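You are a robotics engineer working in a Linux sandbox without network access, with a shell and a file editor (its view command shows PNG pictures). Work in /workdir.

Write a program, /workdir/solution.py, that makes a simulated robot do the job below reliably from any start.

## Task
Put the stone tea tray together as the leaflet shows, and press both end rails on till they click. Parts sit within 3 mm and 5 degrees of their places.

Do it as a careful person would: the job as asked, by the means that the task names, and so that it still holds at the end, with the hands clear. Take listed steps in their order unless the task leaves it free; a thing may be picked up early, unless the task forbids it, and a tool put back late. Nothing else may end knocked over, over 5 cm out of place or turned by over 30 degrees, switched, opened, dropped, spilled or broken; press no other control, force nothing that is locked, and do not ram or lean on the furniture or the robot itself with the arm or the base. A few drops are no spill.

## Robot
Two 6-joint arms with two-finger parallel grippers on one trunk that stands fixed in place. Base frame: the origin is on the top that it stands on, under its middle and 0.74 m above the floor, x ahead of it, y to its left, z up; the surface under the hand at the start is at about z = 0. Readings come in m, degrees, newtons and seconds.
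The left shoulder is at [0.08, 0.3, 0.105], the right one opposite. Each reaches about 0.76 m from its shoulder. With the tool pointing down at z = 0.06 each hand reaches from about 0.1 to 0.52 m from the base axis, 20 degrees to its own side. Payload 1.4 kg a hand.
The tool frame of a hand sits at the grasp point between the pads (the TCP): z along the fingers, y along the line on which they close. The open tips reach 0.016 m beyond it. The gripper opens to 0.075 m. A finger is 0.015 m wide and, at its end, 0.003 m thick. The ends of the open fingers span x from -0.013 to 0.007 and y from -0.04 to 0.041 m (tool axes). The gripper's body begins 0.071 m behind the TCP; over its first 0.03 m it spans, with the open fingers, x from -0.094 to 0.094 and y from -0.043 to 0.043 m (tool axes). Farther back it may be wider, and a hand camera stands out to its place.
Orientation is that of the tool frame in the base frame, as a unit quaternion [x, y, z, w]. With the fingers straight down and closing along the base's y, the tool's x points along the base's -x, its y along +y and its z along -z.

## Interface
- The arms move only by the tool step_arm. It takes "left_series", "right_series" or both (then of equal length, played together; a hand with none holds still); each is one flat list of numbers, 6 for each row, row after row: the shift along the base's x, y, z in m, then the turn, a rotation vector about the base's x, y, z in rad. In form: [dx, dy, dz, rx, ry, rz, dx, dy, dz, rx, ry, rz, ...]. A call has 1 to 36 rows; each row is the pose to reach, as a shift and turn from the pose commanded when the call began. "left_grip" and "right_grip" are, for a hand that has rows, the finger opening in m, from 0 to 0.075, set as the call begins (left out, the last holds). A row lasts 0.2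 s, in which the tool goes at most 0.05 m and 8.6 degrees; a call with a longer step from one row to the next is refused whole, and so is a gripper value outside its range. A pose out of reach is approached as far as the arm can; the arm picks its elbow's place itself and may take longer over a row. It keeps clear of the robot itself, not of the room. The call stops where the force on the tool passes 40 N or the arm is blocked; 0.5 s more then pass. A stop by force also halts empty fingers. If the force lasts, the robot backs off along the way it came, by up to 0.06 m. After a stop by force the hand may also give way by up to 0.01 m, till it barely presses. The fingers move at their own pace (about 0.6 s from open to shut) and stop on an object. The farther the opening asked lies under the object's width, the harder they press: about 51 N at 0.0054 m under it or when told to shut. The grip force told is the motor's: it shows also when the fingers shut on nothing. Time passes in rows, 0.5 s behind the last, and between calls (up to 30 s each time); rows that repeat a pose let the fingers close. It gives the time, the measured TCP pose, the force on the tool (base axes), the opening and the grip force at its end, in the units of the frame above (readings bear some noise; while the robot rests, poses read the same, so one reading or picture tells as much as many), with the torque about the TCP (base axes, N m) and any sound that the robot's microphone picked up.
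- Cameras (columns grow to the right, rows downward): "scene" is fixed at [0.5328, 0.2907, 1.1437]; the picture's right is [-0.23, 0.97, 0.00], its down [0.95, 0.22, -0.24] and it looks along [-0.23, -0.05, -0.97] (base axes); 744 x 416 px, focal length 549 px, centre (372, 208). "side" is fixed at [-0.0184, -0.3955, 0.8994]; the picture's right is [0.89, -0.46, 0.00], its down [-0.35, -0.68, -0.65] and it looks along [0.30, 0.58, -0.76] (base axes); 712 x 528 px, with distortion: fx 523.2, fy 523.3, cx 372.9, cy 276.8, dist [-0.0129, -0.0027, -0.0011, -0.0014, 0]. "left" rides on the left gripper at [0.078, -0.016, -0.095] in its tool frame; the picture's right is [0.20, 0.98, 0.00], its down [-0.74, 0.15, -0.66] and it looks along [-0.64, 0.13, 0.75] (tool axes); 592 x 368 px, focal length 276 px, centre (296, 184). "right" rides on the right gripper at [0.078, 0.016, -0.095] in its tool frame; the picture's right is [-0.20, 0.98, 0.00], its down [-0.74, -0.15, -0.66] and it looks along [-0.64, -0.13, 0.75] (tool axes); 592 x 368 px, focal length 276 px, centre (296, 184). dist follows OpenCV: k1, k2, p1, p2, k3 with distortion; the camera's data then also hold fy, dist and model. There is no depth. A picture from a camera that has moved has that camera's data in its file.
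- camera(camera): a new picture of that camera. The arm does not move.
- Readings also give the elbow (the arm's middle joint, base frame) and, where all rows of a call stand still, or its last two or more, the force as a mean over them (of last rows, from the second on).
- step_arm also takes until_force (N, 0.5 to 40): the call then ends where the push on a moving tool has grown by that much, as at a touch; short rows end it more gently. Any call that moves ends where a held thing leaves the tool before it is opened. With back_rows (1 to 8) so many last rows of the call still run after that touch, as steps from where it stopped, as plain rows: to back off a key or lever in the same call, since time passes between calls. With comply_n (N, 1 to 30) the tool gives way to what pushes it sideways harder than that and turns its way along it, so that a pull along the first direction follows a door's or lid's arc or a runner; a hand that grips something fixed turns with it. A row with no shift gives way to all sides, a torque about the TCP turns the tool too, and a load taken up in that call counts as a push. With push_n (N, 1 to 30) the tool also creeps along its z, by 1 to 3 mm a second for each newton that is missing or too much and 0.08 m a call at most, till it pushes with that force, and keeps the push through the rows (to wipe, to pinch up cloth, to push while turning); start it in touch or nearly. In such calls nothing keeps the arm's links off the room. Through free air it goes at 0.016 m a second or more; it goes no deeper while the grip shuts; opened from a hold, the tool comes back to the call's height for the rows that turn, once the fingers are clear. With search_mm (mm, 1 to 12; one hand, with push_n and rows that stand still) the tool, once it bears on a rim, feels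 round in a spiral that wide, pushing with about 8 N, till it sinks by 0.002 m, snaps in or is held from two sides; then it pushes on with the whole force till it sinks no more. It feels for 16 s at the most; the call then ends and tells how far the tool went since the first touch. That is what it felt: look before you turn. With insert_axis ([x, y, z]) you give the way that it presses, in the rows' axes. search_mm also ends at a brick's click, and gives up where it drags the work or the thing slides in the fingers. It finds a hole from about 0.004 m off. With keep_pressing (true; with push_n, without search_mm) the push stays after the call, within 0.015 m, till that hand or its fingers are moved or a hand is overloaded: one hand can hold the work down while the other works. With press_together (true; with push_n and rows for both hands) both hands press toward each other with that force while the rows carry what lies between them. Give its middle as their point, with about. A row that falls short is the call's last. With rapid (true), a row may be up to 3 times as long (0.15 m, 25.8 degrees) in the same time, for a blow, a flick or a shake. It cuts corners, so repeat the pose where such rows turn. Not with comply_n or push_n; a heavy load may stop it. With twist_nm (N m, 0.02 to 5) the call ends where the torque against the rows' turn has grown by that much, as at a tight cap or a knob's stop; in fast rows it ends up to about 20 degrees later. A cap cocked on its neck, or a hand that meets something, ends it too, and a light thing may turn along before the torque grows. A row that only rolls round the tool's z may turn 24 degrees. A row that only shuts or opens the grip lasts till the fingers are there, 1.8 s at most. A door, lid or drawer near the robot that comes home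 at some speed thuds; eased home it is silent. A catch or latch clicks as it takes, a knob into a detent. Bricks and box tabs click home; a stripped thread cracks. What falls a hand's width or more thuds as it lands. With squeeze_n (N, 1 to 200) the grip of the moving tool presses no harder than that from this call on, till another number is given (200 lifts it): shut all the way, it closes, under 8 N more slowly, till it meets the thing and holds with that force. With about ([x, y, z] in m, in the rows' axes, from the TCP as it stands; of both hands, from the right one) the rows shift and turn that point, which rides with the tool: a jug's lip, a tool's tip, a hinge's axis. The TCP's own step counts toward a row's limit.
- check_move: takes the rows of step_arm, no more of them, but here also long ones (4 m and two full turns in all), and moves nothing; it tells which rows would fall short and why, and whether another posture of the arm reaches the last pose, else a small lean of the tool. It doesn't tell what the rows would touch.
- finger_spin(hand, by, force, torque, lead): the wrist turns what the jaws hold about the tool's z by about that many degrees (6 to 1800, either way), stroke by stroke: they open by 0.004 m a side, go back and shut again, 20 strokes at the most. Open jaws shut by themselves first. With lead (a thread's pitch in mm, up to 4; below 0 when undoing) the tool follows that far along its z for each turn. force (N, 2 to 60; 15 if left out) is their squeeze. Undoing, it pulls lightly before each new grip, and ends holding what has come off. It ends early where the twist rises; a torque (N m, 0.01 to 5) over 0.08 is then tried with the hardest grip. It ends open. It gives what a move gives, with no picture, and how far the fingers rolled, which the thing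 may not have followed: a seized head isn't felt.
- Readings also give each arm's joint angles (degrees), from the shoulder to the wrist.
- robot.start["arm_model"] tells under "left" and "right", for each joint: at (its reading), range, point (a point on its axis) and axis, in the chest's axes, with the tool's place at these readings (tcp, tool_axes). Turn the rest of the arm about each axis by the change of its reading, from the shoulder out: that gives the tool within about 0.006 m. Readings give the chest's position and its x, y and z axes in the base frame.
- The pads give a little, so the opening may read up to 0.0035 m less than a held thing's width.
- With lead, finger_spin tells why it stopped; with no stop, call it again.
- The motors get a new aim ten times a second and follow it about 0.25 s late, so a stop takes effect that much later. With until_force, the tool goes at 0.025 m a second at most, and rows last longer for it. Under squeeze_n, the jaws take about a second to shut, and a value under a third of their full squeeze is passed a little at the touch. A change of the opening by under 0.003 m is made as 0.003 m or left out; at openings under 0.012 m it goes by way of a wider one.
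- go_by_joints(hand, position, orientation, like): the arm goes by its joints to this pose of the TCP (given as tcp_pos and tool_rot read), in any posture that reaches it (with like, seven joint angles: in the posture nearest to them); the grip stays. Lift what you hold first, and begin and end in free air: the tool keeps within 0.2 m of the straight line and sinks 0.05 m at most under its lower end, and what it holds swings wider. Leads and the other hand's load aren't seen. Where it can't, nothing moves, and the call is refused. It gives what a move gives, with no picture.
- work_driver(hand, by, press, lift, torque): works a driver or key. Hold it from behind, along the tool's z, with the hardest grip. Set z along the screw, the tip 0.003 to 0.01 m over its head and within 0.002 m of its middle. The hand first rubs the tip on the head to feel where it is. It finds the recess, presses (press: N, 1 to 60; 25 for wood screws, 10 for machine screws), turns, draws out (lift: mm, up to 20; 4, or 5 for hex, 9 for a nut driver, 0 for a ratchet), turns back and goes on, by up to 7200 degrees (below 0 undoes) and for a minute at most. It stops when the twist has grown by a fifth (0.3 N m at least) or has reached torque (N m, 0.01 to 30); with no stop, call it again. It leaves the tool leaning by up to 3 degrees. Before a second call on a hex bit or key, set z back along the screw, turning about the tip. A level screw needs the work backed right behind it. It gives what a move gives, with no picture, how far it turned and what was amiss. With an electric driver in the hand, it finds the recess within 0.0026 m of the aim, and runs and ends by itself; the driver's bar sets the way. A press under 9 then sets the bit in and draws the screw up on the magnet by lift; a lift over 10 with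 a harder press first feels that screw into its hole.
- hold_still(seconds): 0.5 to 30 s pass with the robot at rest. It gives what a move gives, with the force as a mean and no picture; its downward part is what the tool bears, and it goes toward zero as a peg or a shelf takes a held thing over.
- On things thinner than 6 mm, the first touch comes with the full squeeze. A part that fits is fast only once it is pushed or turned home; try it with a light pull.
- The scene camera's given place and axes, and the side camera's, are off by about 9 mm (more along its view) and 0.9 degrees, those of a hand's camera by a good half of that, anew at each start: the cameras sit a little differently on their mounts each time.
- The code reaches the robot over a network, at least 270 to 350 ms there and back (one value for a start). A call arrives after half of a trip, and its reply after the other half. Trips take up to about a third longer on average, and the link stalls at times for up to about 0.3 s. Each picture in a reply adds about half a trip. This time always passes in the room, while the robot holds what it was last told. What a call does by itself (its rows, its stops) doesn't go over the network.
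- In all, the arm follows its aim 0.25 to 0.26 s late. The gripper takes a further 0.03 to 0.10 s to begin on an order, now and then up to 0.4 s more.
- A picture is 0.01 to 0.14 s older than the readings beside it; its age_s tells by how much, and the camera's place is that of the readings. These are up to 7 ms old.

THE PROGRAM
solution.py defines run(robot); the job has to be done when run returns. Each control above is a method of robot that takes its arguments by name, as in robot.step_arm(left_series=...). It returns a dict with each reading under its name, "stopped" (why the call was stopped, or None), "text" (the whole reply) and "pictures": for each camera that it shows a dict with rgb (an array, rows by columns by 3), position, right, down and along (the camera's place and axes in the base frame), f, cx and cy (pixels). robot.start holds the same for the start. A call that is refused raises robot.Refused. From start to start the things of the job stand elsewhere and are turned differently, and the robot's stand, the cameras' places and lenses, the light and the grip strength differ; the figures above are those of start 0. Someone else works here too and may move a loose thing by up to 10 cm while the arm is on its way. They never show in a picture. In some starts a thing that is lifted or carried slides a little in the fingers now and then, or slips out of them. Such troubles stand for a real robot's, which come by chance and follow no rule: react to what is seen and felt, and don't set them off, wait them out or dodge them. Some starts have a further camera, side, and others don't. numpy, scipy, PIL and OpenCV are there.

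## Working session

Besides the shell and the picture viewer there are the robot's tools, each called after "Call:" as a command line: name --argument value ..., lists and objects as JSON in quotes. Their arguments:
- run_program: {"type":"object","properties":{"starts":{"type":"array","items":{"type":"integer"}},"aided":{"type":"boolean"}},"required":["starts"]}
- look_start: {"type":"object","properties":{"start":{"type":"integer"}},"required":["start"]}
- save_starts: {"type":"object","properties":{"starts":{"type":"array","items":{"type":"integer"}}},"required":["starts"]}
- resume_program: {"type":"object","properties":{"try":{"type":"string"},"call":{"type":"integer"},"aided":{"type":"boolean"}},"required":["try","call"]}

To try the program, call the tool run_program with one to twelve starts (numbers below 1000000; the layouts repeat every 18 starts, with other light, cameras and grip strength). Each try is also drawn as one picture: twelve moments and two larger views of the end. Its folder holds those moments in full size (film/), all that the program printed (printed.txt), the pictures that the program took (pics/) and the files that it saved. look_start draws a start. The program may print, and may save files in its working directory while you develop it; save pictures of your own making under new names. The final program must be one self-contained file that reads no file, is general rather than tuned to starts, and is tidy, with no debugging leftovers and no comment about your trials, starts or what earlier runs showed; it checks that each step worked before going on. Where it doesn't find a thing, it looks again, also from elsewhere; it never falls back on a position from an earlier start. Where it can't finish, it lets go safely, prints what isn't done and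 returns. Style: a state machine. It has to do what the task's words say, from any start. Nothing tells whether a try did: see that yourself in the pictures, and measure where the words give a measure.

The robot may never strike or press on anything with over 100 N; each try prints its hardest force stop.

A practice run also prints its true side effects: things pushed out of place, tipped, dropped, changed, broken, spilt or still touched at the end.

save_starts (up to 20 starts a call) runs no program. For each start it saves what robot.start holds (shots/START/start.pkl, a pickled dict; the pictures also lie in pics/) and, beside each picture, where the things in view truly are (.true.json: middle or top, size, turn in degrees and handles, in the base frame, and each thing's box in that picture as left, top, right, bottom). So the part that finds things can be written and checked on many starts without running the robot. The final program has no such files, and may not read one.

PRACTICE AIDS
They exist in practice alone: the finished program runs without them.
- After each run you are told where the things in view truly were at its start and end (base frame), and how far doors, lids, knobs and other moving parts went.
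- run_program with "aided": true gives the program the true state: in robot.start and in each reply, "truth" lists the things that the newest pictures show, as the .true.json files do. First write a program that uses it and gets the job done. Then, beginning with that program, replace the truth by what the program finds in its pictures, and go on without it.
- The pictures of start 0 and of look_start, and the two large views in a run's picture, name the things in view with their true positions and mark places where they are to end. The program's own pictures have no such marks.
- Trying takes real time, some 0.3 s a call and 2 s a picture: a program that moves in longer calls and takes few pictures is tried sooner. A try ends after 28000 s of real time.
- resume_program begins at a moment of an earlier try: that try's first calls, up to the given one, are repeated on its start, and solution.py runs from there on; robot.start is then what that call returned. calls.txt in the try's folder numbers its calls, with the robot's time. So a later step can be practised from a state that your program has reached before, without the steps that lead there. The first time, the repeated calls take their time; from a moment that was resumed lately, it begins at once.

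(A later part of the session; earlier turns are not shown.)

```bash
cd /workdir && mkdir -p viz && python3 -c "
import cv2, numpy as np, json
for cam in ['scene','side']:
  for g in range(3):
    ims=[]
    for s in range(g*6,g*6+6):
        im=cv2.imread(f'shots/{s}/pics/000_{cam}.png')
        if im is None: im=np.zeros((416,744,3),np.uint8)
        c=np.zeros((540,800,3),np.uint8); h,w=im.shape[:2]; c[:min(h,540),:min(w,800)]=im[:540,:800]
        cv2.putText(c,f'{s} {w}x{h}',(5,20),0,0.7,(0,255,0),2)
        ims.append(c)
    cv2.imwrite(f'viz/{cam}_{g}.png',np.vstack([np.hstack(ims[i:i+2]) for i in (0,2,4)]))
for s in range(18):
    t=json.load(open(f'shots/{s}/pics/000_scene.true.json'))
    c=json.load(open(f'shots/{s}/pics/000_scene.json'))
    print(s,c)
    for th in t['things']: print('   ',th['name'],th['centre'],th['size'],th['yaw'],th['tilt'],{k:v for k,v in th.items() if k not in ('name','centre','size','yaw','tilt','foot_top_z','box')} or '')
"
```

```text
0 {'position': [0.5328, 0.2907, 1.1437], 'right': [-0.2294, 0.9733, 0.0], 'down': [0.9455, 0.2228, -0.2375], 'along': [-0.2311, -0.0545, -0.9714], 'f': 549.4, 'cx': 372.0, 'cy': 208.0, 'age_s': 0.03}
    stone tea tray [0.372, 0.24, 0.027] [0.27, 0.204, 0.054] -85.0 0 
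    drip pan [0.33, 0.49, 0.01] [0.236, 0.17, 0.02] 0.0 0 
    notched bearer [0.257, 0.62, 0.01] [0.012, 0.191, 0.019] -90.0 0 
    notched bearer [0.407, 0.662, 0.01] [0.012, 0.191, 0.019] -95.0 0 
    pale slat [0.371, -0.013, 0.007] [0.24, 0.013, 0.013] -3.0 0 
    dark slat [0.249, -0.105, 0.007] [0.24, 0.013, 0.013] 0.0 0 
    pale slat [0.342, 0.047, 0.007] [0.24, 0.013, 0.013] -6.0 0 
    pale slat [0.44, -0.252, 0.007] [0.24, 0.013, 0.013] 16.0 0 
    pale slat [0.311, -0.068, 0.007] [0.24, 0.013, 0.013] 1.0 0 
    dark slat [0.339, -0.146, 0.007] [0.24, 0.013, 0.013] 2.0 0 
    pale slat [0.336, -0.18, 0.007] [0.24, 0.013, 0.013] 0.0 0 
    end rail [0.155, 0.388, 0.015] [0.03, 0.204, 0.023] -6.0 0 
    end rail [0.141, 0.084, 0.015] [0.03, 0.204, 0.023] 14.0 0 
    tea tray leaflet [0.615, 0.241, 0.133] [0.42, 0.193, 0.265] -94.0 0 
    rail block [0.155, 0.388, 0.007] [0.11, 0.04, 0.014] -96.0 0 
    rail block [0.141, 0.084, 0.007] [0.11, 0.04, 0.014] -76.0 0 
1 {'position': [-0.2123, 0.0983, 1.4863], 'right': [0.3345, -0.9424, 0.0], 'down': [-0.8896, -0.3157, -0.3301], 'along': [0.3111, 0.1104, -0.944], 'f': 571.5, 'cx': 372.0, 'cy': 208.0, 'age_s': 0.031}
    stone tea tray [0.433, 0.239, 0.027] [0.27, 0.204, 0.054] -92.0 0 
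    drip pan [0.372, 0.479, 0.01] [0.236, 0.17, 0.02] -1.0 0 
    notched bearer [0.347, 0.608, 0.01] [0.012, 0.191, 0.019] -84.0 0 
    notched bearer [0.295, 0.726, 0.01] [0.012, 0.191, 0.019] 136.0 0 
    pale slat [0.3, -0.004, 0.007] [0.24, 0.013, 0.013] 5.0 0 
    dark slat [0.409, -0.107, 0.007] [0.24, 0.013, 0.013] 171.0 0 
    pale slat [0.37, 0.046, 0.007] [0.24, 0.013, 0.013] 0.0 0 
    pale slat [0.353, -0.216, 0.007] [0.24, 0.013, 0.013] 2.0 0 
    pale slat [0.386, -0.048, 0.007] [0.24, 0.013, 0.013] 0.0 0 
    dark slat [0.288, -0.305, 0.007] [0.24, 0.013, 0.013] 160.0 0 
    pale slat [0.403, -0.157, 0.007] [0.24, 0.013, 0.013] 0.0 0 
    end rail [0.126, 0.444, 0.012] [0.03, 0.204, 0.023] -175.0 0 
    end rail [0.239, 0.168, 0.015] [0.03, 0.204, 0.023] -29.0 0 
    rail block [0.215, 0.345, 0.007] [0.11, 0.04, 0.014] -90.0 0 
    rail block [0.239, 0.168, 0.007] [0.11, 0.04, 0.014] -119.0 0 
    tea tray leaflet [0.675, 0.178, 0.133] [0.42, 0.193, 0.265] -94.0 0 
2 {'position': [0.0201, 0.2824, 1.1956], 'right': [-0.2557, -0.9668, 0.0], 'down': [-0.9283, 0.2455, -0.2791], 'along': [0.2698, -0.0714, -0.9603], 'f': 534.5, 'cx': 372.0, 'cy': 208.0, 'age_s': 0.032}
    stone tea tray [0.389, 0.217, 0.027] [0.27, 0.204, 0.054] -97.0 0 
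    drip pan [0.336, 0.488, 0.01] [0.236, 0.17, 0.02] 4.0 0 
    notched bearer [0.332, 0.621, 0.01] [0.012, 0.191, 0.019] -95.0 0 
    notched bearer [0.44, 0.713, 0.01] [0.012, 0.191, 0.019] -53.0 0 
    pale slat [0.315, -0.002, 0.007] [0.24, 0.013, 0.013] -3.0 0 
    dark slat [0.346, -0.086, 0.007] [0.24, 0.013, 0.013] -1.0 0 
    pale slat [0.311, 0.041, 0.007] [0.24, 0.013, 0.013] -3.0 0 
    pale slat [0.265, -0.204, 0.007] [0.24, 0.013, 0.013] -2.0 0 
    pale slat [0.336, -0.048, 0.007] [0.24, 0.013, 0.013] 0.0 0 
    dark slat [0.303, -0.287, 0.007] [0.24, 0.013, 0.013] 174.0 0 
    pale slat [0.4, -0.149, 0.007] [0.24, 0.013, 0.013] -10.0 0 
    end rail [0.14, 0.384, 0.015] [0.03, 0.204, 0.023] -2.0 0 
    end rail [0.15, 0.044, 0.015] [0.03, 0.204, 0.023] -5.0 0 
    tea tray leaflet [0.643, 0.259, 0.133] [0.42, 0.193, 0.265] -92.0 0 
    rail block [0.14, 0.384, 0.007] [0.11, 0.04, 0.014] -92.0 0 
    yellow tea caddy [0.32, -0.62, 0.017] [0.048, 0.048, 0.033] -90.0 0 
3 {'position': [0.0971, 0.4227, 1.1352], 'right': [-0.6815, -0.7318, 0.0], 'down': [-0.7059, 0.6574, -0.2637], 'along': [0.193, -0.1797, -0.9646], 'f': 455.3, 'cx': 372.0, 'cy': 208.0, 'age_s': 0.08}
    stone tea tray [0.432, 0.174, 0.027] [0.27, 0.204, 0.054] -94.0 0 
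    drip pan [0.388, 0.435, 0.01] [0.236, 0.17, 0.02] 2.0 0 
    notched bearer [0.209, 0.561, 0.01] [0.012, 0.191, 0.019] -98.0 0 
    notched bearer [0.432, 0.625, 0.01] [0.012, 0.191, 0.019] -112.0 0 
    pale slat [0.363, -0.054, 0.007] [0.24, 0.013, 0.013] -3.0 0 
    dark slat [0.433, -0.142, 0.007] [0.24, 0.013, 0.013] -1.0 0 
    pale slat [0.383, -0.016, 0.007] [0.24, 0.013, 0.013] 0.0 0 
    pale slat [0.262, -0.337, 0.007] [0.24, 0.013, 0.013] 173.0 0 
    pale slat [0.364, -0.1, 0.007] [0.24, 0.013, 0.013] 3.0 0 
    dark slat [0.346, -0.18, 0.007] [0.24, 0.013, 0.013] 0.0 0 
    pale slat [0.453, -0.226, 0.007] [0.24, 0.013, 0.013] -8.0 0 
    end rail [0.217, 0.326, 0.015] [0.03, 0.204, 0.023] -8.0 0 
    end rail [0.147, 0.074, 0.012] [0.03, 0.204, 0.023] 9.0 0 
    rail block [0.217, 0.326, 0.007] [0.11, 0.04, 0.014] -98.0 0 
    tea tray leaflet [0.672, 0.267, 0.133] [0.42, 0.193, 0.265] -90.0 0 
    rail block [0.215, 0.045, 0.007] [0.11, 0.04, 0.014] -90.0 0 
4 {'position': [0.1321, 0.3755, 1.1218], 'right': [-0.7508, -0.6606, 0.0], 'down': [-0.6436, 0.7314, -0.2255], 'along': [0.1489, -0.1693, -0.9743], 'f': 381.6, 'cx': 372.0, 'cy': 208.0, 'age_s': 0.026}
    stone tea tray [0.408, 0.098, 0.027] [0.27, 0.204, 0.054] -8.0 0 
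    drip pan [0.386, 0.345, 0.01] [0.236, 0.17, 0.02] 4.0 0 
    notched bearer [0.392, 0.468, 0.01] [0.012, 0.191, 0.019] -86.0 0 
    notched bearer [0.328, 0.538, 0.01] [0.012, 0.191, 0.019] 109.0 0 
    pale slat [0.397, -0.147, 0.007] [0.24, 0.013, 0.013] -4.0 0 
    dark slat [0.366, -0.244, 0.007] [0.24, 0.013, 0.013] -5.0 0 
    pale slat [0.399, -0.061, 0.007] [0.24, 0.013, 0.013] -4.0 0 
    pale slat [0.397, -0.448, 0.007] [0.24, 0.013, 0.013] 152.0 0 
    pale slat [0.392, -0.195, 0.007] [0.24, 0.013, 0.013] 1.0 0 
    dark slat [0.443, -0.296, 0.007] [0.24, 0.013, 0.013] -1.0 0 
    pale slat [0.451, -0.354, 0.007] [0.24, 0.013, 0.013] 2.0 0 
    end rail [0.22, 0.189, 0.015] [0.03, 0.204, 0.023] 2.0 0 
    end rail [0.145, 0.123, 0.012] [0.03, 0.204, 0.023] 172.0 0 
    rail block [0.22, 0.189, 0.007] [0.11, 0.04, 0.014] -88.0 0 
    rail block [0.215, -0.055, 0.007] [0.11, 0.04, 0.014] -90.0 0 
    tea tray leaflet [0.684, 0.065, 0.133] [0.42, 0.193, 0.265] -91.0 0 
5 {'position': [0.2207, -0.0271, 1.2002], 'right': [0.9729, -0.2312, 0.0], 'down': [-0.2267, -0.9542, -0.1951], 'along': [0.0451, 0.1898, -0.9808], 'f': 356.1, 'cx': 372.0, 'cy': 208.0, 'age_s': 0.022}
    stone tea tray [0.387, 0.176, 0.027] [0.27, 0.204, 0.054] -90.0 0 
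    drip pan [0.398, 0.428, 0.01] [0.236, 0.17, 0.02] 0.0 0 
    notched bearer [0.469, 0.573, 0.01] [0.012, 0.191, 0.019] -99.0 0 
    notched bearer [0.244, 0.636, 0.01] [0.012, 0.191, 0.019] 148.0 0 
    pale slat [0.39, -0.051, 0.007] [0.24, 0.013, 0.013] 5.0 0 
    dark slat [0.452, -0.356, 0.007] [0.24, 0.013, 0.013] 156.0 0 
    pale slat [0.365, 0.012, 0.007] [0.24, 0.013, 0.013] -2.0 0 
    pale slat [0.364, -0.274, 0.007] [0.24, 0.013, 0.013] -1.0 0 
    pale slat [0.356, -0.13, 0.007] [0.24, 0.013, 0.013] 6.0 0 
    dark slat [0.37, -0.177, 0.007] [0.24, 0.013, 0.013] 0.0 0 
    pale slat [0.495, -0.218, 0.007] [0.24, 0.013, 0.013] -174.0 0 
    end rail [0.206, 0.297, 0.015] [0.03, 0.204, 0.023] 24.0 0 
    end rail [0.154, 0.055, 0.015] [0.03, 0.204, 0.023] 0.0 0 
    rail block [0.206, 0.297, 0.007] [0.11, 0.04, 0.014] -66.0 0 
    tea tray leaflet [0.64, 0.297, 0.133] [0.42, 0.193, 0.265] -88.0 0 
    rail block [0.154, 0.055, 0.007] [0.11, 0.04, 0.014] -90.0 0 
6 {'position': [-0.0503, -0.2616, 1.2382], 'right': [0.1814, -0.9834, 0.0], 'down': [-0.9587, -0.1768, -0.2227], 'along': [0.219, 0.0404, -0.9749], 'f': 476.1, 'cx': 372.0, 'cy': 208.0, 'age_s': 0.106}
    stone tea tray [0.409, -0.203, 0.027] [0.27, 0.204, 0.054] 5.0 0 
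    drip pan [0.395, 0.036, 0.01] [0.236, 0.17, 0.02] -2.0 0 
    notched bearer [0.502, 0.263, 0.01] [0.012, 0.191, 0.019] -79.0 0 
    notched bearer [0.338, 0.192, 0.01] [0.012, 0.191, 0.019] -87.0 0 
    pale slat [0.423, -0.582, 0.007] [0.24, 0.013, 0.013] 2.0 0 
    dark slat [0.371, -0.536, 0.007] [0.24, 0.013, 0.013] -4.0 0 
    pale slat [0.355, -0.402, 0.007] [0.24, 0.013, 0.013] 31.0 0 
    pale slat [0.47, -0.712, 0.007] [0.24, 0.013, 0.013] -25.0 0 
    pale slat [0.386, -0.498, 0.007] [0.24, 0.013, 0.013] 0.0 0 
    dark slat [0.148, -0.608, 0.007] [0.24, 0.013, 0.013] 107.0 0 
    pale slat [0.343, -0.623, 0.007] [0.24, 0.013, 0.013] 1.0 0 
    end rail [0.162, -0.115, 0.015] [0.03, 0.204, 0.023] 15.0 0 
    end rail [0.182, -0.367, 0.015] [0.03, 0.204, 0.023] -8.0 0 
    rail block [0.182, -0.367, 0.007] [0.11, 0.04, 0.014] -98.0 0 
7 {'position': [-0.0173, 0.2714, 1.1829], 'right': [-0.1499, -0.9887, 0.0], 'down': [-0.9479, 0.1437, -0.2842], 'along': [0.281, -0.0426, -0.9588], 'f': 543.3, 'cx': 372.0, 'cy': 208.0, 'age_s': 0.099}
    stone tea tray [0.367, 0.24, 0.027] [0.27, 0.204, 0.054] -97.0 0 
    drip pan [0.319, 0.491, 0.01] [0.236, 0.17, 0.02] 1.0 0 
    notched bearer [0.37, 0.616, 0.01] [0.012, 0.191, 0.019] 92.0 0 
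    notched bearer [0.41, 0.73, 0.01] [0.012, 0.191, 0.019] 34.0 0 
    pale slat [0.332, -0.002, 0.007] [0.24, 0.013, 0.013] 5.0 0 
    dark slat [0.459, -0.121, 0.007] [0.24, 0.013, 0.013] -178.0 0 
    pale slat [0.272, 0.053, 0.007] [0.24, 0.013, 0.013] 7.0 0 
    pale slat [0.38, -0.214, 0.007] [0.24, 0.013, 0.013] 3.0 0 
    pale slat [0.345, -0.063, 0.007] [0.24, 0.013, 0.013] -3.0 0 
    dark slat [0.37, -0.286, 0.007] [0.24, 0.013, 0.013] 175.0 0 
    pale slat [0.318, -0.169, 0.007] [0.24, 0.013, 0.013] -2.0 0 
    end rail [0.141, 0.375, 0.015] [0.03, 0.204, 0.023] -3.0 0 
    end rail [0.117, 0.112, 0.015] [0.03, 0.204, 0.023] 0.0 0 
    rail block [0.141, 0.375, 0.007] [0.11, 0.04, 0.014] -93.0 0 
    yellow tea caddy [0.32, -0.62, 0.017] [0.048, 0.048, 0.033] -90.0 0 
    green tea caddy [0.22, -0.62, 0.017] [0.048, 0.048, 0.033] -90.0 0 
8 {'position': [0.122, 0.1994, 1.158], 'right': [0.1857, -0.9826, 0.0], 'down': [-0.96, -0.1814, -0.2133], 'along': [0.2096, 0.0396, -0.977], 'f': 571.5, 'cx': 372.0, 'cy': 208.0, 'age_s': 0.03}
    stone tea tray [0.405, 0.174, 0.027] [0.27, 0.204, 0.054] -83.0 0 
    drip pan [0.387, 0.442, 0.01] [0.236, 0.17, 0.02] 176.0 0 
    notched bearer [0.331, 0.56, 0.01] [0.012, 0.191, 0.019] -91.0 0 
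    notched bearer [0.368, 0.673, 0.01] [0.012, 0.191, 0.019] -64.0 0 
    pale slat [0.384, -0.046, 0.007] [0.24, 0.013, 0.013] 3.0 0 
    dark slat [0.396, -0.32, 0.007] [0.24, 0.013, 0.013] 175.0 0 
    pale slat [0.366, -0.011, 0.007] [0.24, 0.013, 0.013] 0.0 0 
    pale slat [0.372, -0.271, 0.007] [0.24, 0.013, 0.013] 0.0 0 
    pale slat [0.289, -0.114, 0.007] [0.24, 0.013, 0.013] 6.0 0 
    dark slat [0.563, -0.083, 0.007] [0.24, 0.013, 0.013] 1.0 0 
    pale slat [0.428, -0.232, 0.007] [0.24, 0.013, 0.013] -2.0 0 
    end rail [0.162, 0.476, 0.012] [0.03, 0.204, 0.023] -16.0 0 
    end rail [0.164, 0.096, 0.015] [0.03, 0.204, 0.023] 12.0 0 
    rail block [0.215, 0.295, 0.007] [0.11, 0.04, 0.014] -90.0 0 
    tea tray leaflet [0.69, 0.228, 0.133] [0.42, 0.193, 0.265] -88.0 0 
    rail block [0.164, 0.096, 0.007] [0.11, 0.04, 0.014] -78.0 0 
9 {'position': [0.0177, 0.1444, 1.1592], 'right': [0.4521, -0.892, 0.0], 'down': [-0.8584, -0.4351, -0.2717], 'along': [0.2423, 0.1228, -0.9624], 'f': 519.5, 'cx': 372.0, 'cy': 208.0, 'age_s': 0.084}
    stone tea tray [0.341, 0.223, 0.027] [0.27, 0.204, 0.054] -108.0 0 
    drip pan [0.33, 0.49, 0.01] [0.236, 0.17, 0.02] 0.0 0 
    notched bearer [0.295, 0.651, 0.01] [0.012, 0.191, 0.019] -77.0 0 
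    notched bearer [0.347, 0.736, 0.01] [0.012, 0.191, 0.019] -73.0 0 
    pale slat [0.345, 0.007, 0.007] [0.24, 0.013, 0.013] 0.0 0 
    dark slat [0.309, -0.091, 0.007] [0.24, 0.013, 0.013] 2.0 0 
    pale slat [0.32, 0.04, 0.007] [0.24, 0.013, 0.013] 0.0 0 
    pale slat [0.316, -0.28, 0.007] [0.24, 0.013, 0.013] -9.0 0 
    pale slat [0.345, -0.04, 0.007] [0.24, 0.013, 0.013] -7.0 0 
    dark slat [0.359, -0.139, 0.007] [0.24, 0.013, 0.013] -4.0 0 
    pale slat [0.344, -0.204, 0.007] [0.24, 0.013, 0.013] 10.0 0 
    end rail [0.154, 0.341, 0.015] [0.03, 0.204, 0.023] -5.0 0 
    end rail [0.143, 0.072, 0.015] [0.03, 0.204, 0.023] 5.0 0 
    tea tray leaflet [0.63, 0.231, 0.133] [0.42, 0.193, 0.265] -97.0 0 
    rail block [0.154, 0.341, 0.007] [0.11, 0.04, 0.014] -95.0 0 
    rail block [0.143, 0.072, 0.007] [0.11, 0.04, 0.014] -85.0 0 
10 {'position': [0.0445, 0.199, 1.1746], 'right': [0.1601, -0.9871, 0.0], 'down': [-0.9492, -0.1539, -0.2746], 'along': [0.2711, 0.044, -0.9616], 'f': 571.5, 'cx': 372.0, 'cy': 208.0, 'age_s': 0.031}
    stone tea tray [0.414, 0.157, 0.027] [0.27, 0.204, 0.054] 86.0 0 
    drip pan [0.377, 0.429, 0.01] [0.236, 0.17, 0.02] 4.0 0 
    notched bearer [0.383, 0.577, 0.01] [0.012, 0.191, 0.019] 92.0 0 
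    notched bearer [0.436, 0.685, 0.01] [0.012, 0.191, 0.019] -42.0 0 
    pale slat [0.392, -0.061, 0.007] [0.24, 0.013, 0.013] -4.0 0 
    dark slat [0.356, -0.137, 0.007] [0.24, 0.013, 0.013] -4.0 0 
    pale slat [0.362, -0.016, 0.007] [0.24, 0.013, 0.013] 4.0 0 
    pale slat [0.502, -0.32, 0.007] [0.24, 0.013, 0.013] -167.0 0 
    pale slat [0.386, -0.098, 0.007] [0.24, 0.013, 0.013] 0.0 0 
    dark slat [0.399, -0.177, 0.007] [0.24, 0.013, 0.013] 2.0 0 
    pale slat [0.348, -0.243, 0.007] [0.24, 0.013, 0.013] -4.0 0 
    end rail [0.27, 0.202, 0.012] [0.03, 0.204, 0.023] -179.0 0 
    end rail [0.166, 0.068, 0.015] [0.03, 0.204, 0.023] -18.0 0 
    rail block [0.215, 0.295, 0.007] [0.11, 0.04, 0.014] -90.0 0 
    tea tray leaflet [0.678, 0.113, 0.133] [0.42, 0.193, 0.265] -94.0 0 
    rail block [0.166, 0.068, 0.007] [0.11, 0.04, 0.014] -108.0 0 
11 {'position': [0.2757, 0.1033, 1.2447], 'right': [-1.0, 0.0, -0.0043], 'down': [0.0, 0.9999, 0.0104], 'along': [0.0043, 0.0104, -0.9999], 'f': 303.4, 'cx': 372.0, 'cy': 208.0, 'age_s': 0.042}
    stone tea tray [0.414, 0.16, 0.027] [0.27, 0.204, 0.054] -91.0 0 
    drip pan [0.437, 0.476, 0.01] [0.236, 0.17, 0.02] -89.0 0 
    notched bearer [0.358, 0.709, 0.01] [0.012, 0.191, 0.019] 114.0 0 
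    notched bearer [0.414, 0.633, 0.01] [0.012, 0.191, 0.019] 90.0 0 
    pale slat [0.317, -0.031, 0.007] [0.24, 0.013, 0.013] 14.0 0 
    dark slat [0.331, -0.313, 0.007] [0.24, 0.013, 0.013] -2.0 0 
    pale slat [0.409, -0.18, 0.007] [0.24, 0.013, 0.013] 0.0 0 
    pale slat [0.368, -0.271, 0.007] [0.24, 0.013, 0.013] -3.0 0 
    pale slat [0.434, -0.122, 0.007] [0.24, 0.013, 0.013] 1.0 0 
    dark slat [0.38, -0.39, 0.007] [0.24, 0.013, 0.013] -12.0 0 
    pale slat [0.377, -0.223, 0.007] [0.24, 0.013, 0.013] 5.0 0 
    end rail [0.203, 0.357, 0.015] [0.03, 0.204, 0.023] 14.0 0 
    end rail [0.151, 0.105, 0.015] [0.03, 0.204, 0.023] -10.0 0 
    rail block [0.203, 0.357, 0.007] [0.11, 0.04, 0.014] -76.0 0 
    tea tray leaflet [0.643, 0.171, 0.133] [0.42, 0.193, 0.265] -92.0 0 
    rail block [0.151, 0.105, 0.007] [0.11, 0.04, 0.014] -100.0 0 
12 {'position': [0.0962, 0.1377, 1.2285], 'right': [0.3315, -0.9435, 0.0], 'down': [-0.9282, -0.3261, -0.1789], 'along': [0.1688, 0.0593, -0.9839], 'f': 473.0, 'cx': 372.0, 'cy': 208.0, 'age_s': 0.105}
    stone tea tray [0.432, 0.169, 0.027] [0.27, 0.204, 0.054] -84.0 0 
    drip pan [0.411, 0.433, 0.01] [0.236, 0.17, 0.02] 0.0 0 
    notched bearer [0.502, 0.568, 0.01] [0.012, 0.191, 0.019] 87.0 0 
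    notched bearer [0.47, 0.66, 0.01] [0.012, 0.191, 0.019] -51.0 0 
    pale slat [0.418, -0.054, 0.007] [0.24, 0.013, 0.013] 6.0 0 
    dark slat [0.445, -0.131, 0.007] [0.24, 0.013, 0.013] 1.0 0 
    pale slat [0.385, -0.003, 0.007] [0.24, 0.013, 0.013] 2.0 0 
    pale slat [0.248, -0.251, 0.007] [0.24, 0.013, 0.013] 3.0 0 
    pale slat [0.386, -0.098, 0.007] [0.24, 0.013, 0.013] 0.0 0 
    dark slat [0.287, -0.173, 0.007] [0.24, 0.013, 0.013] 4.0 0 
    pale slat [0.256, -0.348, 0.007] [0.24, 0.013, 0.013] 17.0 0 
    end rail [0.245, 0.279, 0.015] [0.03, 0.204, 0.023] -1.0 0 
    end rail [0.158, 0.261, 0.012] [0.03, 0.204, 0.023] 3.0 0 
    rail block [0.245, 0.279, 0.007] [0.11, 0.04, 0.014] -91.0 0 
    tea tray leaflet [0.696, 0.262, 0.133] [0.42, 0.193, 0.265] -90.0 0 
    rail block [0.215, 0.045, 0.007] [0.11, 0.04, 0.014] -90.0 0 
13 {'position': [-0.1881, 0.3758, 1.4338], 'right': [-0.3417, -0.9398, 0.0], 'down': [-0.8908, 0.3239, -0.3186], 'along': [0.2994, -0.1089, -0.9479], 'f': 571.5, 'cx': 372.0, 'cy': 208.0, 'age_s': 0.042}
    stone tea tray [0.411, 0.151, 0.027] [0.27, 0.204, 0.054] -88.0 0 
    drip pan [0.42, 0.417, 0.01] [0.236, 0.17, 0.02] -2.0 0 
    notched bearer [0.442, 0.555, 0.01] [0.012, 0.191, 0.019] -82.0 0 
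    notched bearer [0.218, 0.638, 0.01] [0.012, 0.191, 0.019] 74.0 0 
    pale slat [0.357, -0.052, 0.007] [0.24, 0.013, 0.013] -6.0 0 
    dark slat [0.391, -0.139, 0.007] [0.24, 0.013, 0.013] -2.0 0 
    pale slat [0.37, -0.01, 0.007] [0.24, 0.013, 0.013] 0.0 0 
    pale slat [0.259, -0.313, 0.007] [0.24, 0.013, 0.013] -19.0 0 
    pale slat [0.398, -0.094, 0.007] [0.24, 0.013, 0.013] 0.0 0 
    dark slat [0.407, -0.184, 0.007] [0.24, 0.013, 0.013] -6.0 0 
    pale slat [0.282, -0.235, 0.007] [0.24, 0.013, 0.013] -4.0 0 
    end rail [0.228, 0.308, 0.015] [0.03, 0.204, 0.023] 5.0 0 
    end rail [0.153, 0.058, 0.015] [0.03, 0.204, 0.023] -26.0 0 
    rail block [0.228, 0.308, 0.007] [0.11, 0.04, 0.014] -85.0 0 
    tea tray leaflet [0.682, 0.298, 0.133] [0.42, 0.193, 0.265] -85.0 0 
    rail block [0.153, 0.058, 0.007] [0.11, 0.04, 0.014] -116.0 0 
14 {'position': [0.0629, 0.2128, 1.1704], 'right': [-0.1299, -0.9915, 0.0], 'down': [-0.9703, 0.1271, -0.2057], 'along': [0.204, -0.0267, -0.9786], 'f': 571.5, 'cx': 372.0, 'cy': 208.0, 'age_s': 0.076}
    stone tea tray [0.363, 0.148, 0.027] [0.27, 0.204, 0.054] 177.0 0 
    drip pan [0.369, 0.374, 0.01] [0.236, 0.17, 0.02] 2.0 0 
    notched bearer [0.369, 0.507, 0.01] [0.012, 0.191, 0.019] 85.0 0 
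    notched bearer [0.308, 0.614, 0.01] [0.012, 0.191, 0.019] -45.0 0 
    pale slat [0.357, -0.11, 0.007] [0.24, 0.013, 0.013] 1.0 0 
    dark slat [0.394, -0.195, 0.007] [0.24, 0.013, 0.013] 5.0 0 
    pale slat [0.377, -0.021, 0.007] [0.24, 0.013, 0.013] -3.0 0 
    pale slat [0.399, -0.384, 0.007] [0.24, 0.013, 0.013] 173.0 0 
    pale slat [0.336, -0.148, 0.007] [0.24, 0.013, 0.013] 0.0 0 
    dark slat [0.406, -0.24, 0.007] [0.24, 0.013, 0.013] 0.0 0 
    pale slat [0.359, -0.285, 0.007] [0.24, 0.013, 0.013] -3.0 0 
    end rail [0.163, 0.284, 0.015] [0.03, 0.204, 0.023] -13.0 0 
    end rail [0.131, -0.033, 0.015] [0.03, 0.204, 0.023] 15.0 0 
    rail block [0.163, 0.284, 0.007] [0.11, 0.04, 0.014] -103.0 0 
    tea tray leaflet [0.643, 0.105, 0.133] [0.42, 0.193, 0.265] -94.0 0 
    rail block [0.131, -0.033, 0.007] [0.11, 0.04, 0.014] -75.0 0 
15 {'position': [0.4604, 0.306, 1.2236], 'right': [-0.2471, 0.969, 0.0], 'down': [0.9571, 0.244, -0.1563], 'along': [-0.1515, -0.0386, -0.9877], 'f': 571.5, 'cx': 372.0, 'cy': 208.0, 'age_s': 0.06}
    stone tea tray [0.366, 0.164, 0.027] [0.27, 0.204, 0.054] -92.0 0 
    drip pan [0.426, 0.473, 0.01] [0.236, 0.17, 0.02] 177.0 0 
    notched bearer [0.238, 0.542, 0.01] [0.012, 0.191, 0.019] 10.0 0 
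    notched bearer [0.366, 0.677, 0.01] [0.012, 0.191, 0.019] -43.0 0 
    pale slat [0.475, -0.055, 0.007] [0.24, 0.013, 0.013] -4.0 0 
    dark slat [0.366, -0.146, 0.007] [0.24, 0.013, 0.013] -2.0 0 
    pale slat [0.383, -0.009, 0.007] [0.24, 0.013, 0.013] 2.0 0 
    pale slat [0.348, -0.322, 0.007] [0.24, 0.013, 0.013] -45.0 0 
    pale slat [0.39, -0.099, 0.007] [0.24, 0.013, 0.013] 3.0 0 
    dark slat [0.432, -0.189, 0.007] [0.24, 0.013, 0.013] 1.0 0 
    pale slat [0.147, -0.192, 0.007] [0.24, 0.013, 0.013] -90.0 0 
    end rail [0.202, 0.29, 0.015] [0.03, 0.204, 0.023] 0.0 0 
    end rail [0.152, 0.054, 0.015] [0.03, 0.204, 0.023] -32.0 0 
    rail block [0.202, 0.29, 0.007] [0.11, 0.04, 0.014] -90.0 0 
    tea tray leaflet [0.664, 0.213, 0.133] [0.42, 0.193, 0.265] -90.0 0 
    rail block [0.152, 0.054, 0.007] [0.11, 0.04, 0.014] -122.0 0 
16 {'position': [0.2266, 0.0149, 1.2279], 'right': [0.7816, -0.6238, 0.0], 'down': [-0.616, -0.7718, -0.158], 'along': [0.0985, 0.1235, -0.9874], 'f': 293.0, 'cx': 372.0, 'cy': 208.0, 'age_s': 0.081}
    stone tea tray [0.398, 0.242, 0.027] [0.27, 0.204, 0.054] -92.0 0 
    drip pan [0.38, 0.49, 0.01] [0.236, 0.17, 0.02] 0.0 0 
    notched bearer [0.356, 0.613, 0.01] [0.012, 0.191, 0.019] -92.0 0 
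    notched bearer [0.497, 0.696, 0.01] [0.012, 0.191, 0.019] 100.0 0 
    pale slat [0.389, -0.002, 0.007] [0.24, 0.013, 0.013] -2.0 0 
    dark slat [0.389, -0.094, 0.007] [0.24, 0.013, 0.013] 2.0 0 
    pale slat [0.382, 0.062, 0.007] [0.24, 0.013, 0.013] 1.0 0 
    pale slat [0.409, -0.233, 0.007] [0.24, 0.013, 0.013] 3.0 0 
    pale slat [0.304, -0.051, 0.007] [0.24, 0.013, 0.013] 1.0 0 
    dark slat [0.297, -0.319, 0.007] [0.24, 0.013, 0.013] -8.0 0 
    pale slat [0.468, -0.184, 0.007] [0.24, 0.013, 0.013] -7.0 0 
    end rail [0.186, 0.317, 0.015] [0.03, 0.204, 0.023] 12.0 0 
    end rail [0.127, 0.089, 0.012] [0.03, 0.204, 0.023] -166.0 0 
    rail block [0.186, 0.317, 0.007] [0.11, 0.04, 0.014] -78.0 0 
    tea tray leaflet [0.657, 0.211, 0.133] [0.42, 0.193, 0.265] -91.0 0 
    rail block [0.215, 0.095, 0.007] [0.11, 0.04, 0.014] -90.0 0 
17 {'position': [0.0491, 0.1193, 1.2273], 'right': [0.4747, -0.8802, 0.0], 'down': [-0.8565, -0.4619, -0.2303], 'along': [0.2027, 0.1093, -0.9731], 'f': 485.7, 'cx': 372.0, 'cy': 208.0, 'age_s': 0.048}
    stone tea tray [0.365, 0.226, 0.027] [0.27, 0.204, 0.054] 68.0 0 
    drip pan [0.37, 0.494, 0.01] [0.236, 0.17, 0.02] 0.0 0 
    notched bearer [0.323, 0.61, 0.01] [0.012, 0.191, 0.019] -96.0 0 
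    notched bearer [0.38, 0.728, 0.01] [0.012, 0.191, 0.019] -146.0 0 
    pale slat [0.263, -0.021, 0.007] [0.24, 0.013, 0.013] -5.0 0 
    dark slat [0.319, -0.095, 0.007] [0.24, 0.013, 0.013] -5.0 0 
    pale slat [0.328, 0.023, 0.007] [0.24, 0.013, 0.013] 0.0 0 
    pale slat [0.244, -0.246, 0.007] [0.24, 0.013, 0.013] -6.0 0 
    pale slat [0.244, -0.324, 0.007] [0.24, 0.013, 0.013] -14.0 0 
    dark slat [0.332, -0.143, 0.007] [0.24, 0.013, 0.013] 2.0 0 
    pale slat [0.417, -0.203, 0.007] [0.24, 0.013, 0.013] 0.0 0 
    end rail [0.164, 0.368, 0.015] [0.03, 0.204, 0.023] -10.0 0 
    end rail [0.158, 0.127, 0.015] [0.03, 0.204, 0.023] -4.0 0 
    tea tray leaflet [0.633, 0.251, 0.133] [0.42, 0.193, 0.265] -88.0 0 
    rail block [0.164, 0.368, 0.007] [0.11, 0.04, 0.014] -100.0 0 
    rail block [0.158, 0.127, 0.007] [0.11, 0.04, 0.014] -94.0 0 
```

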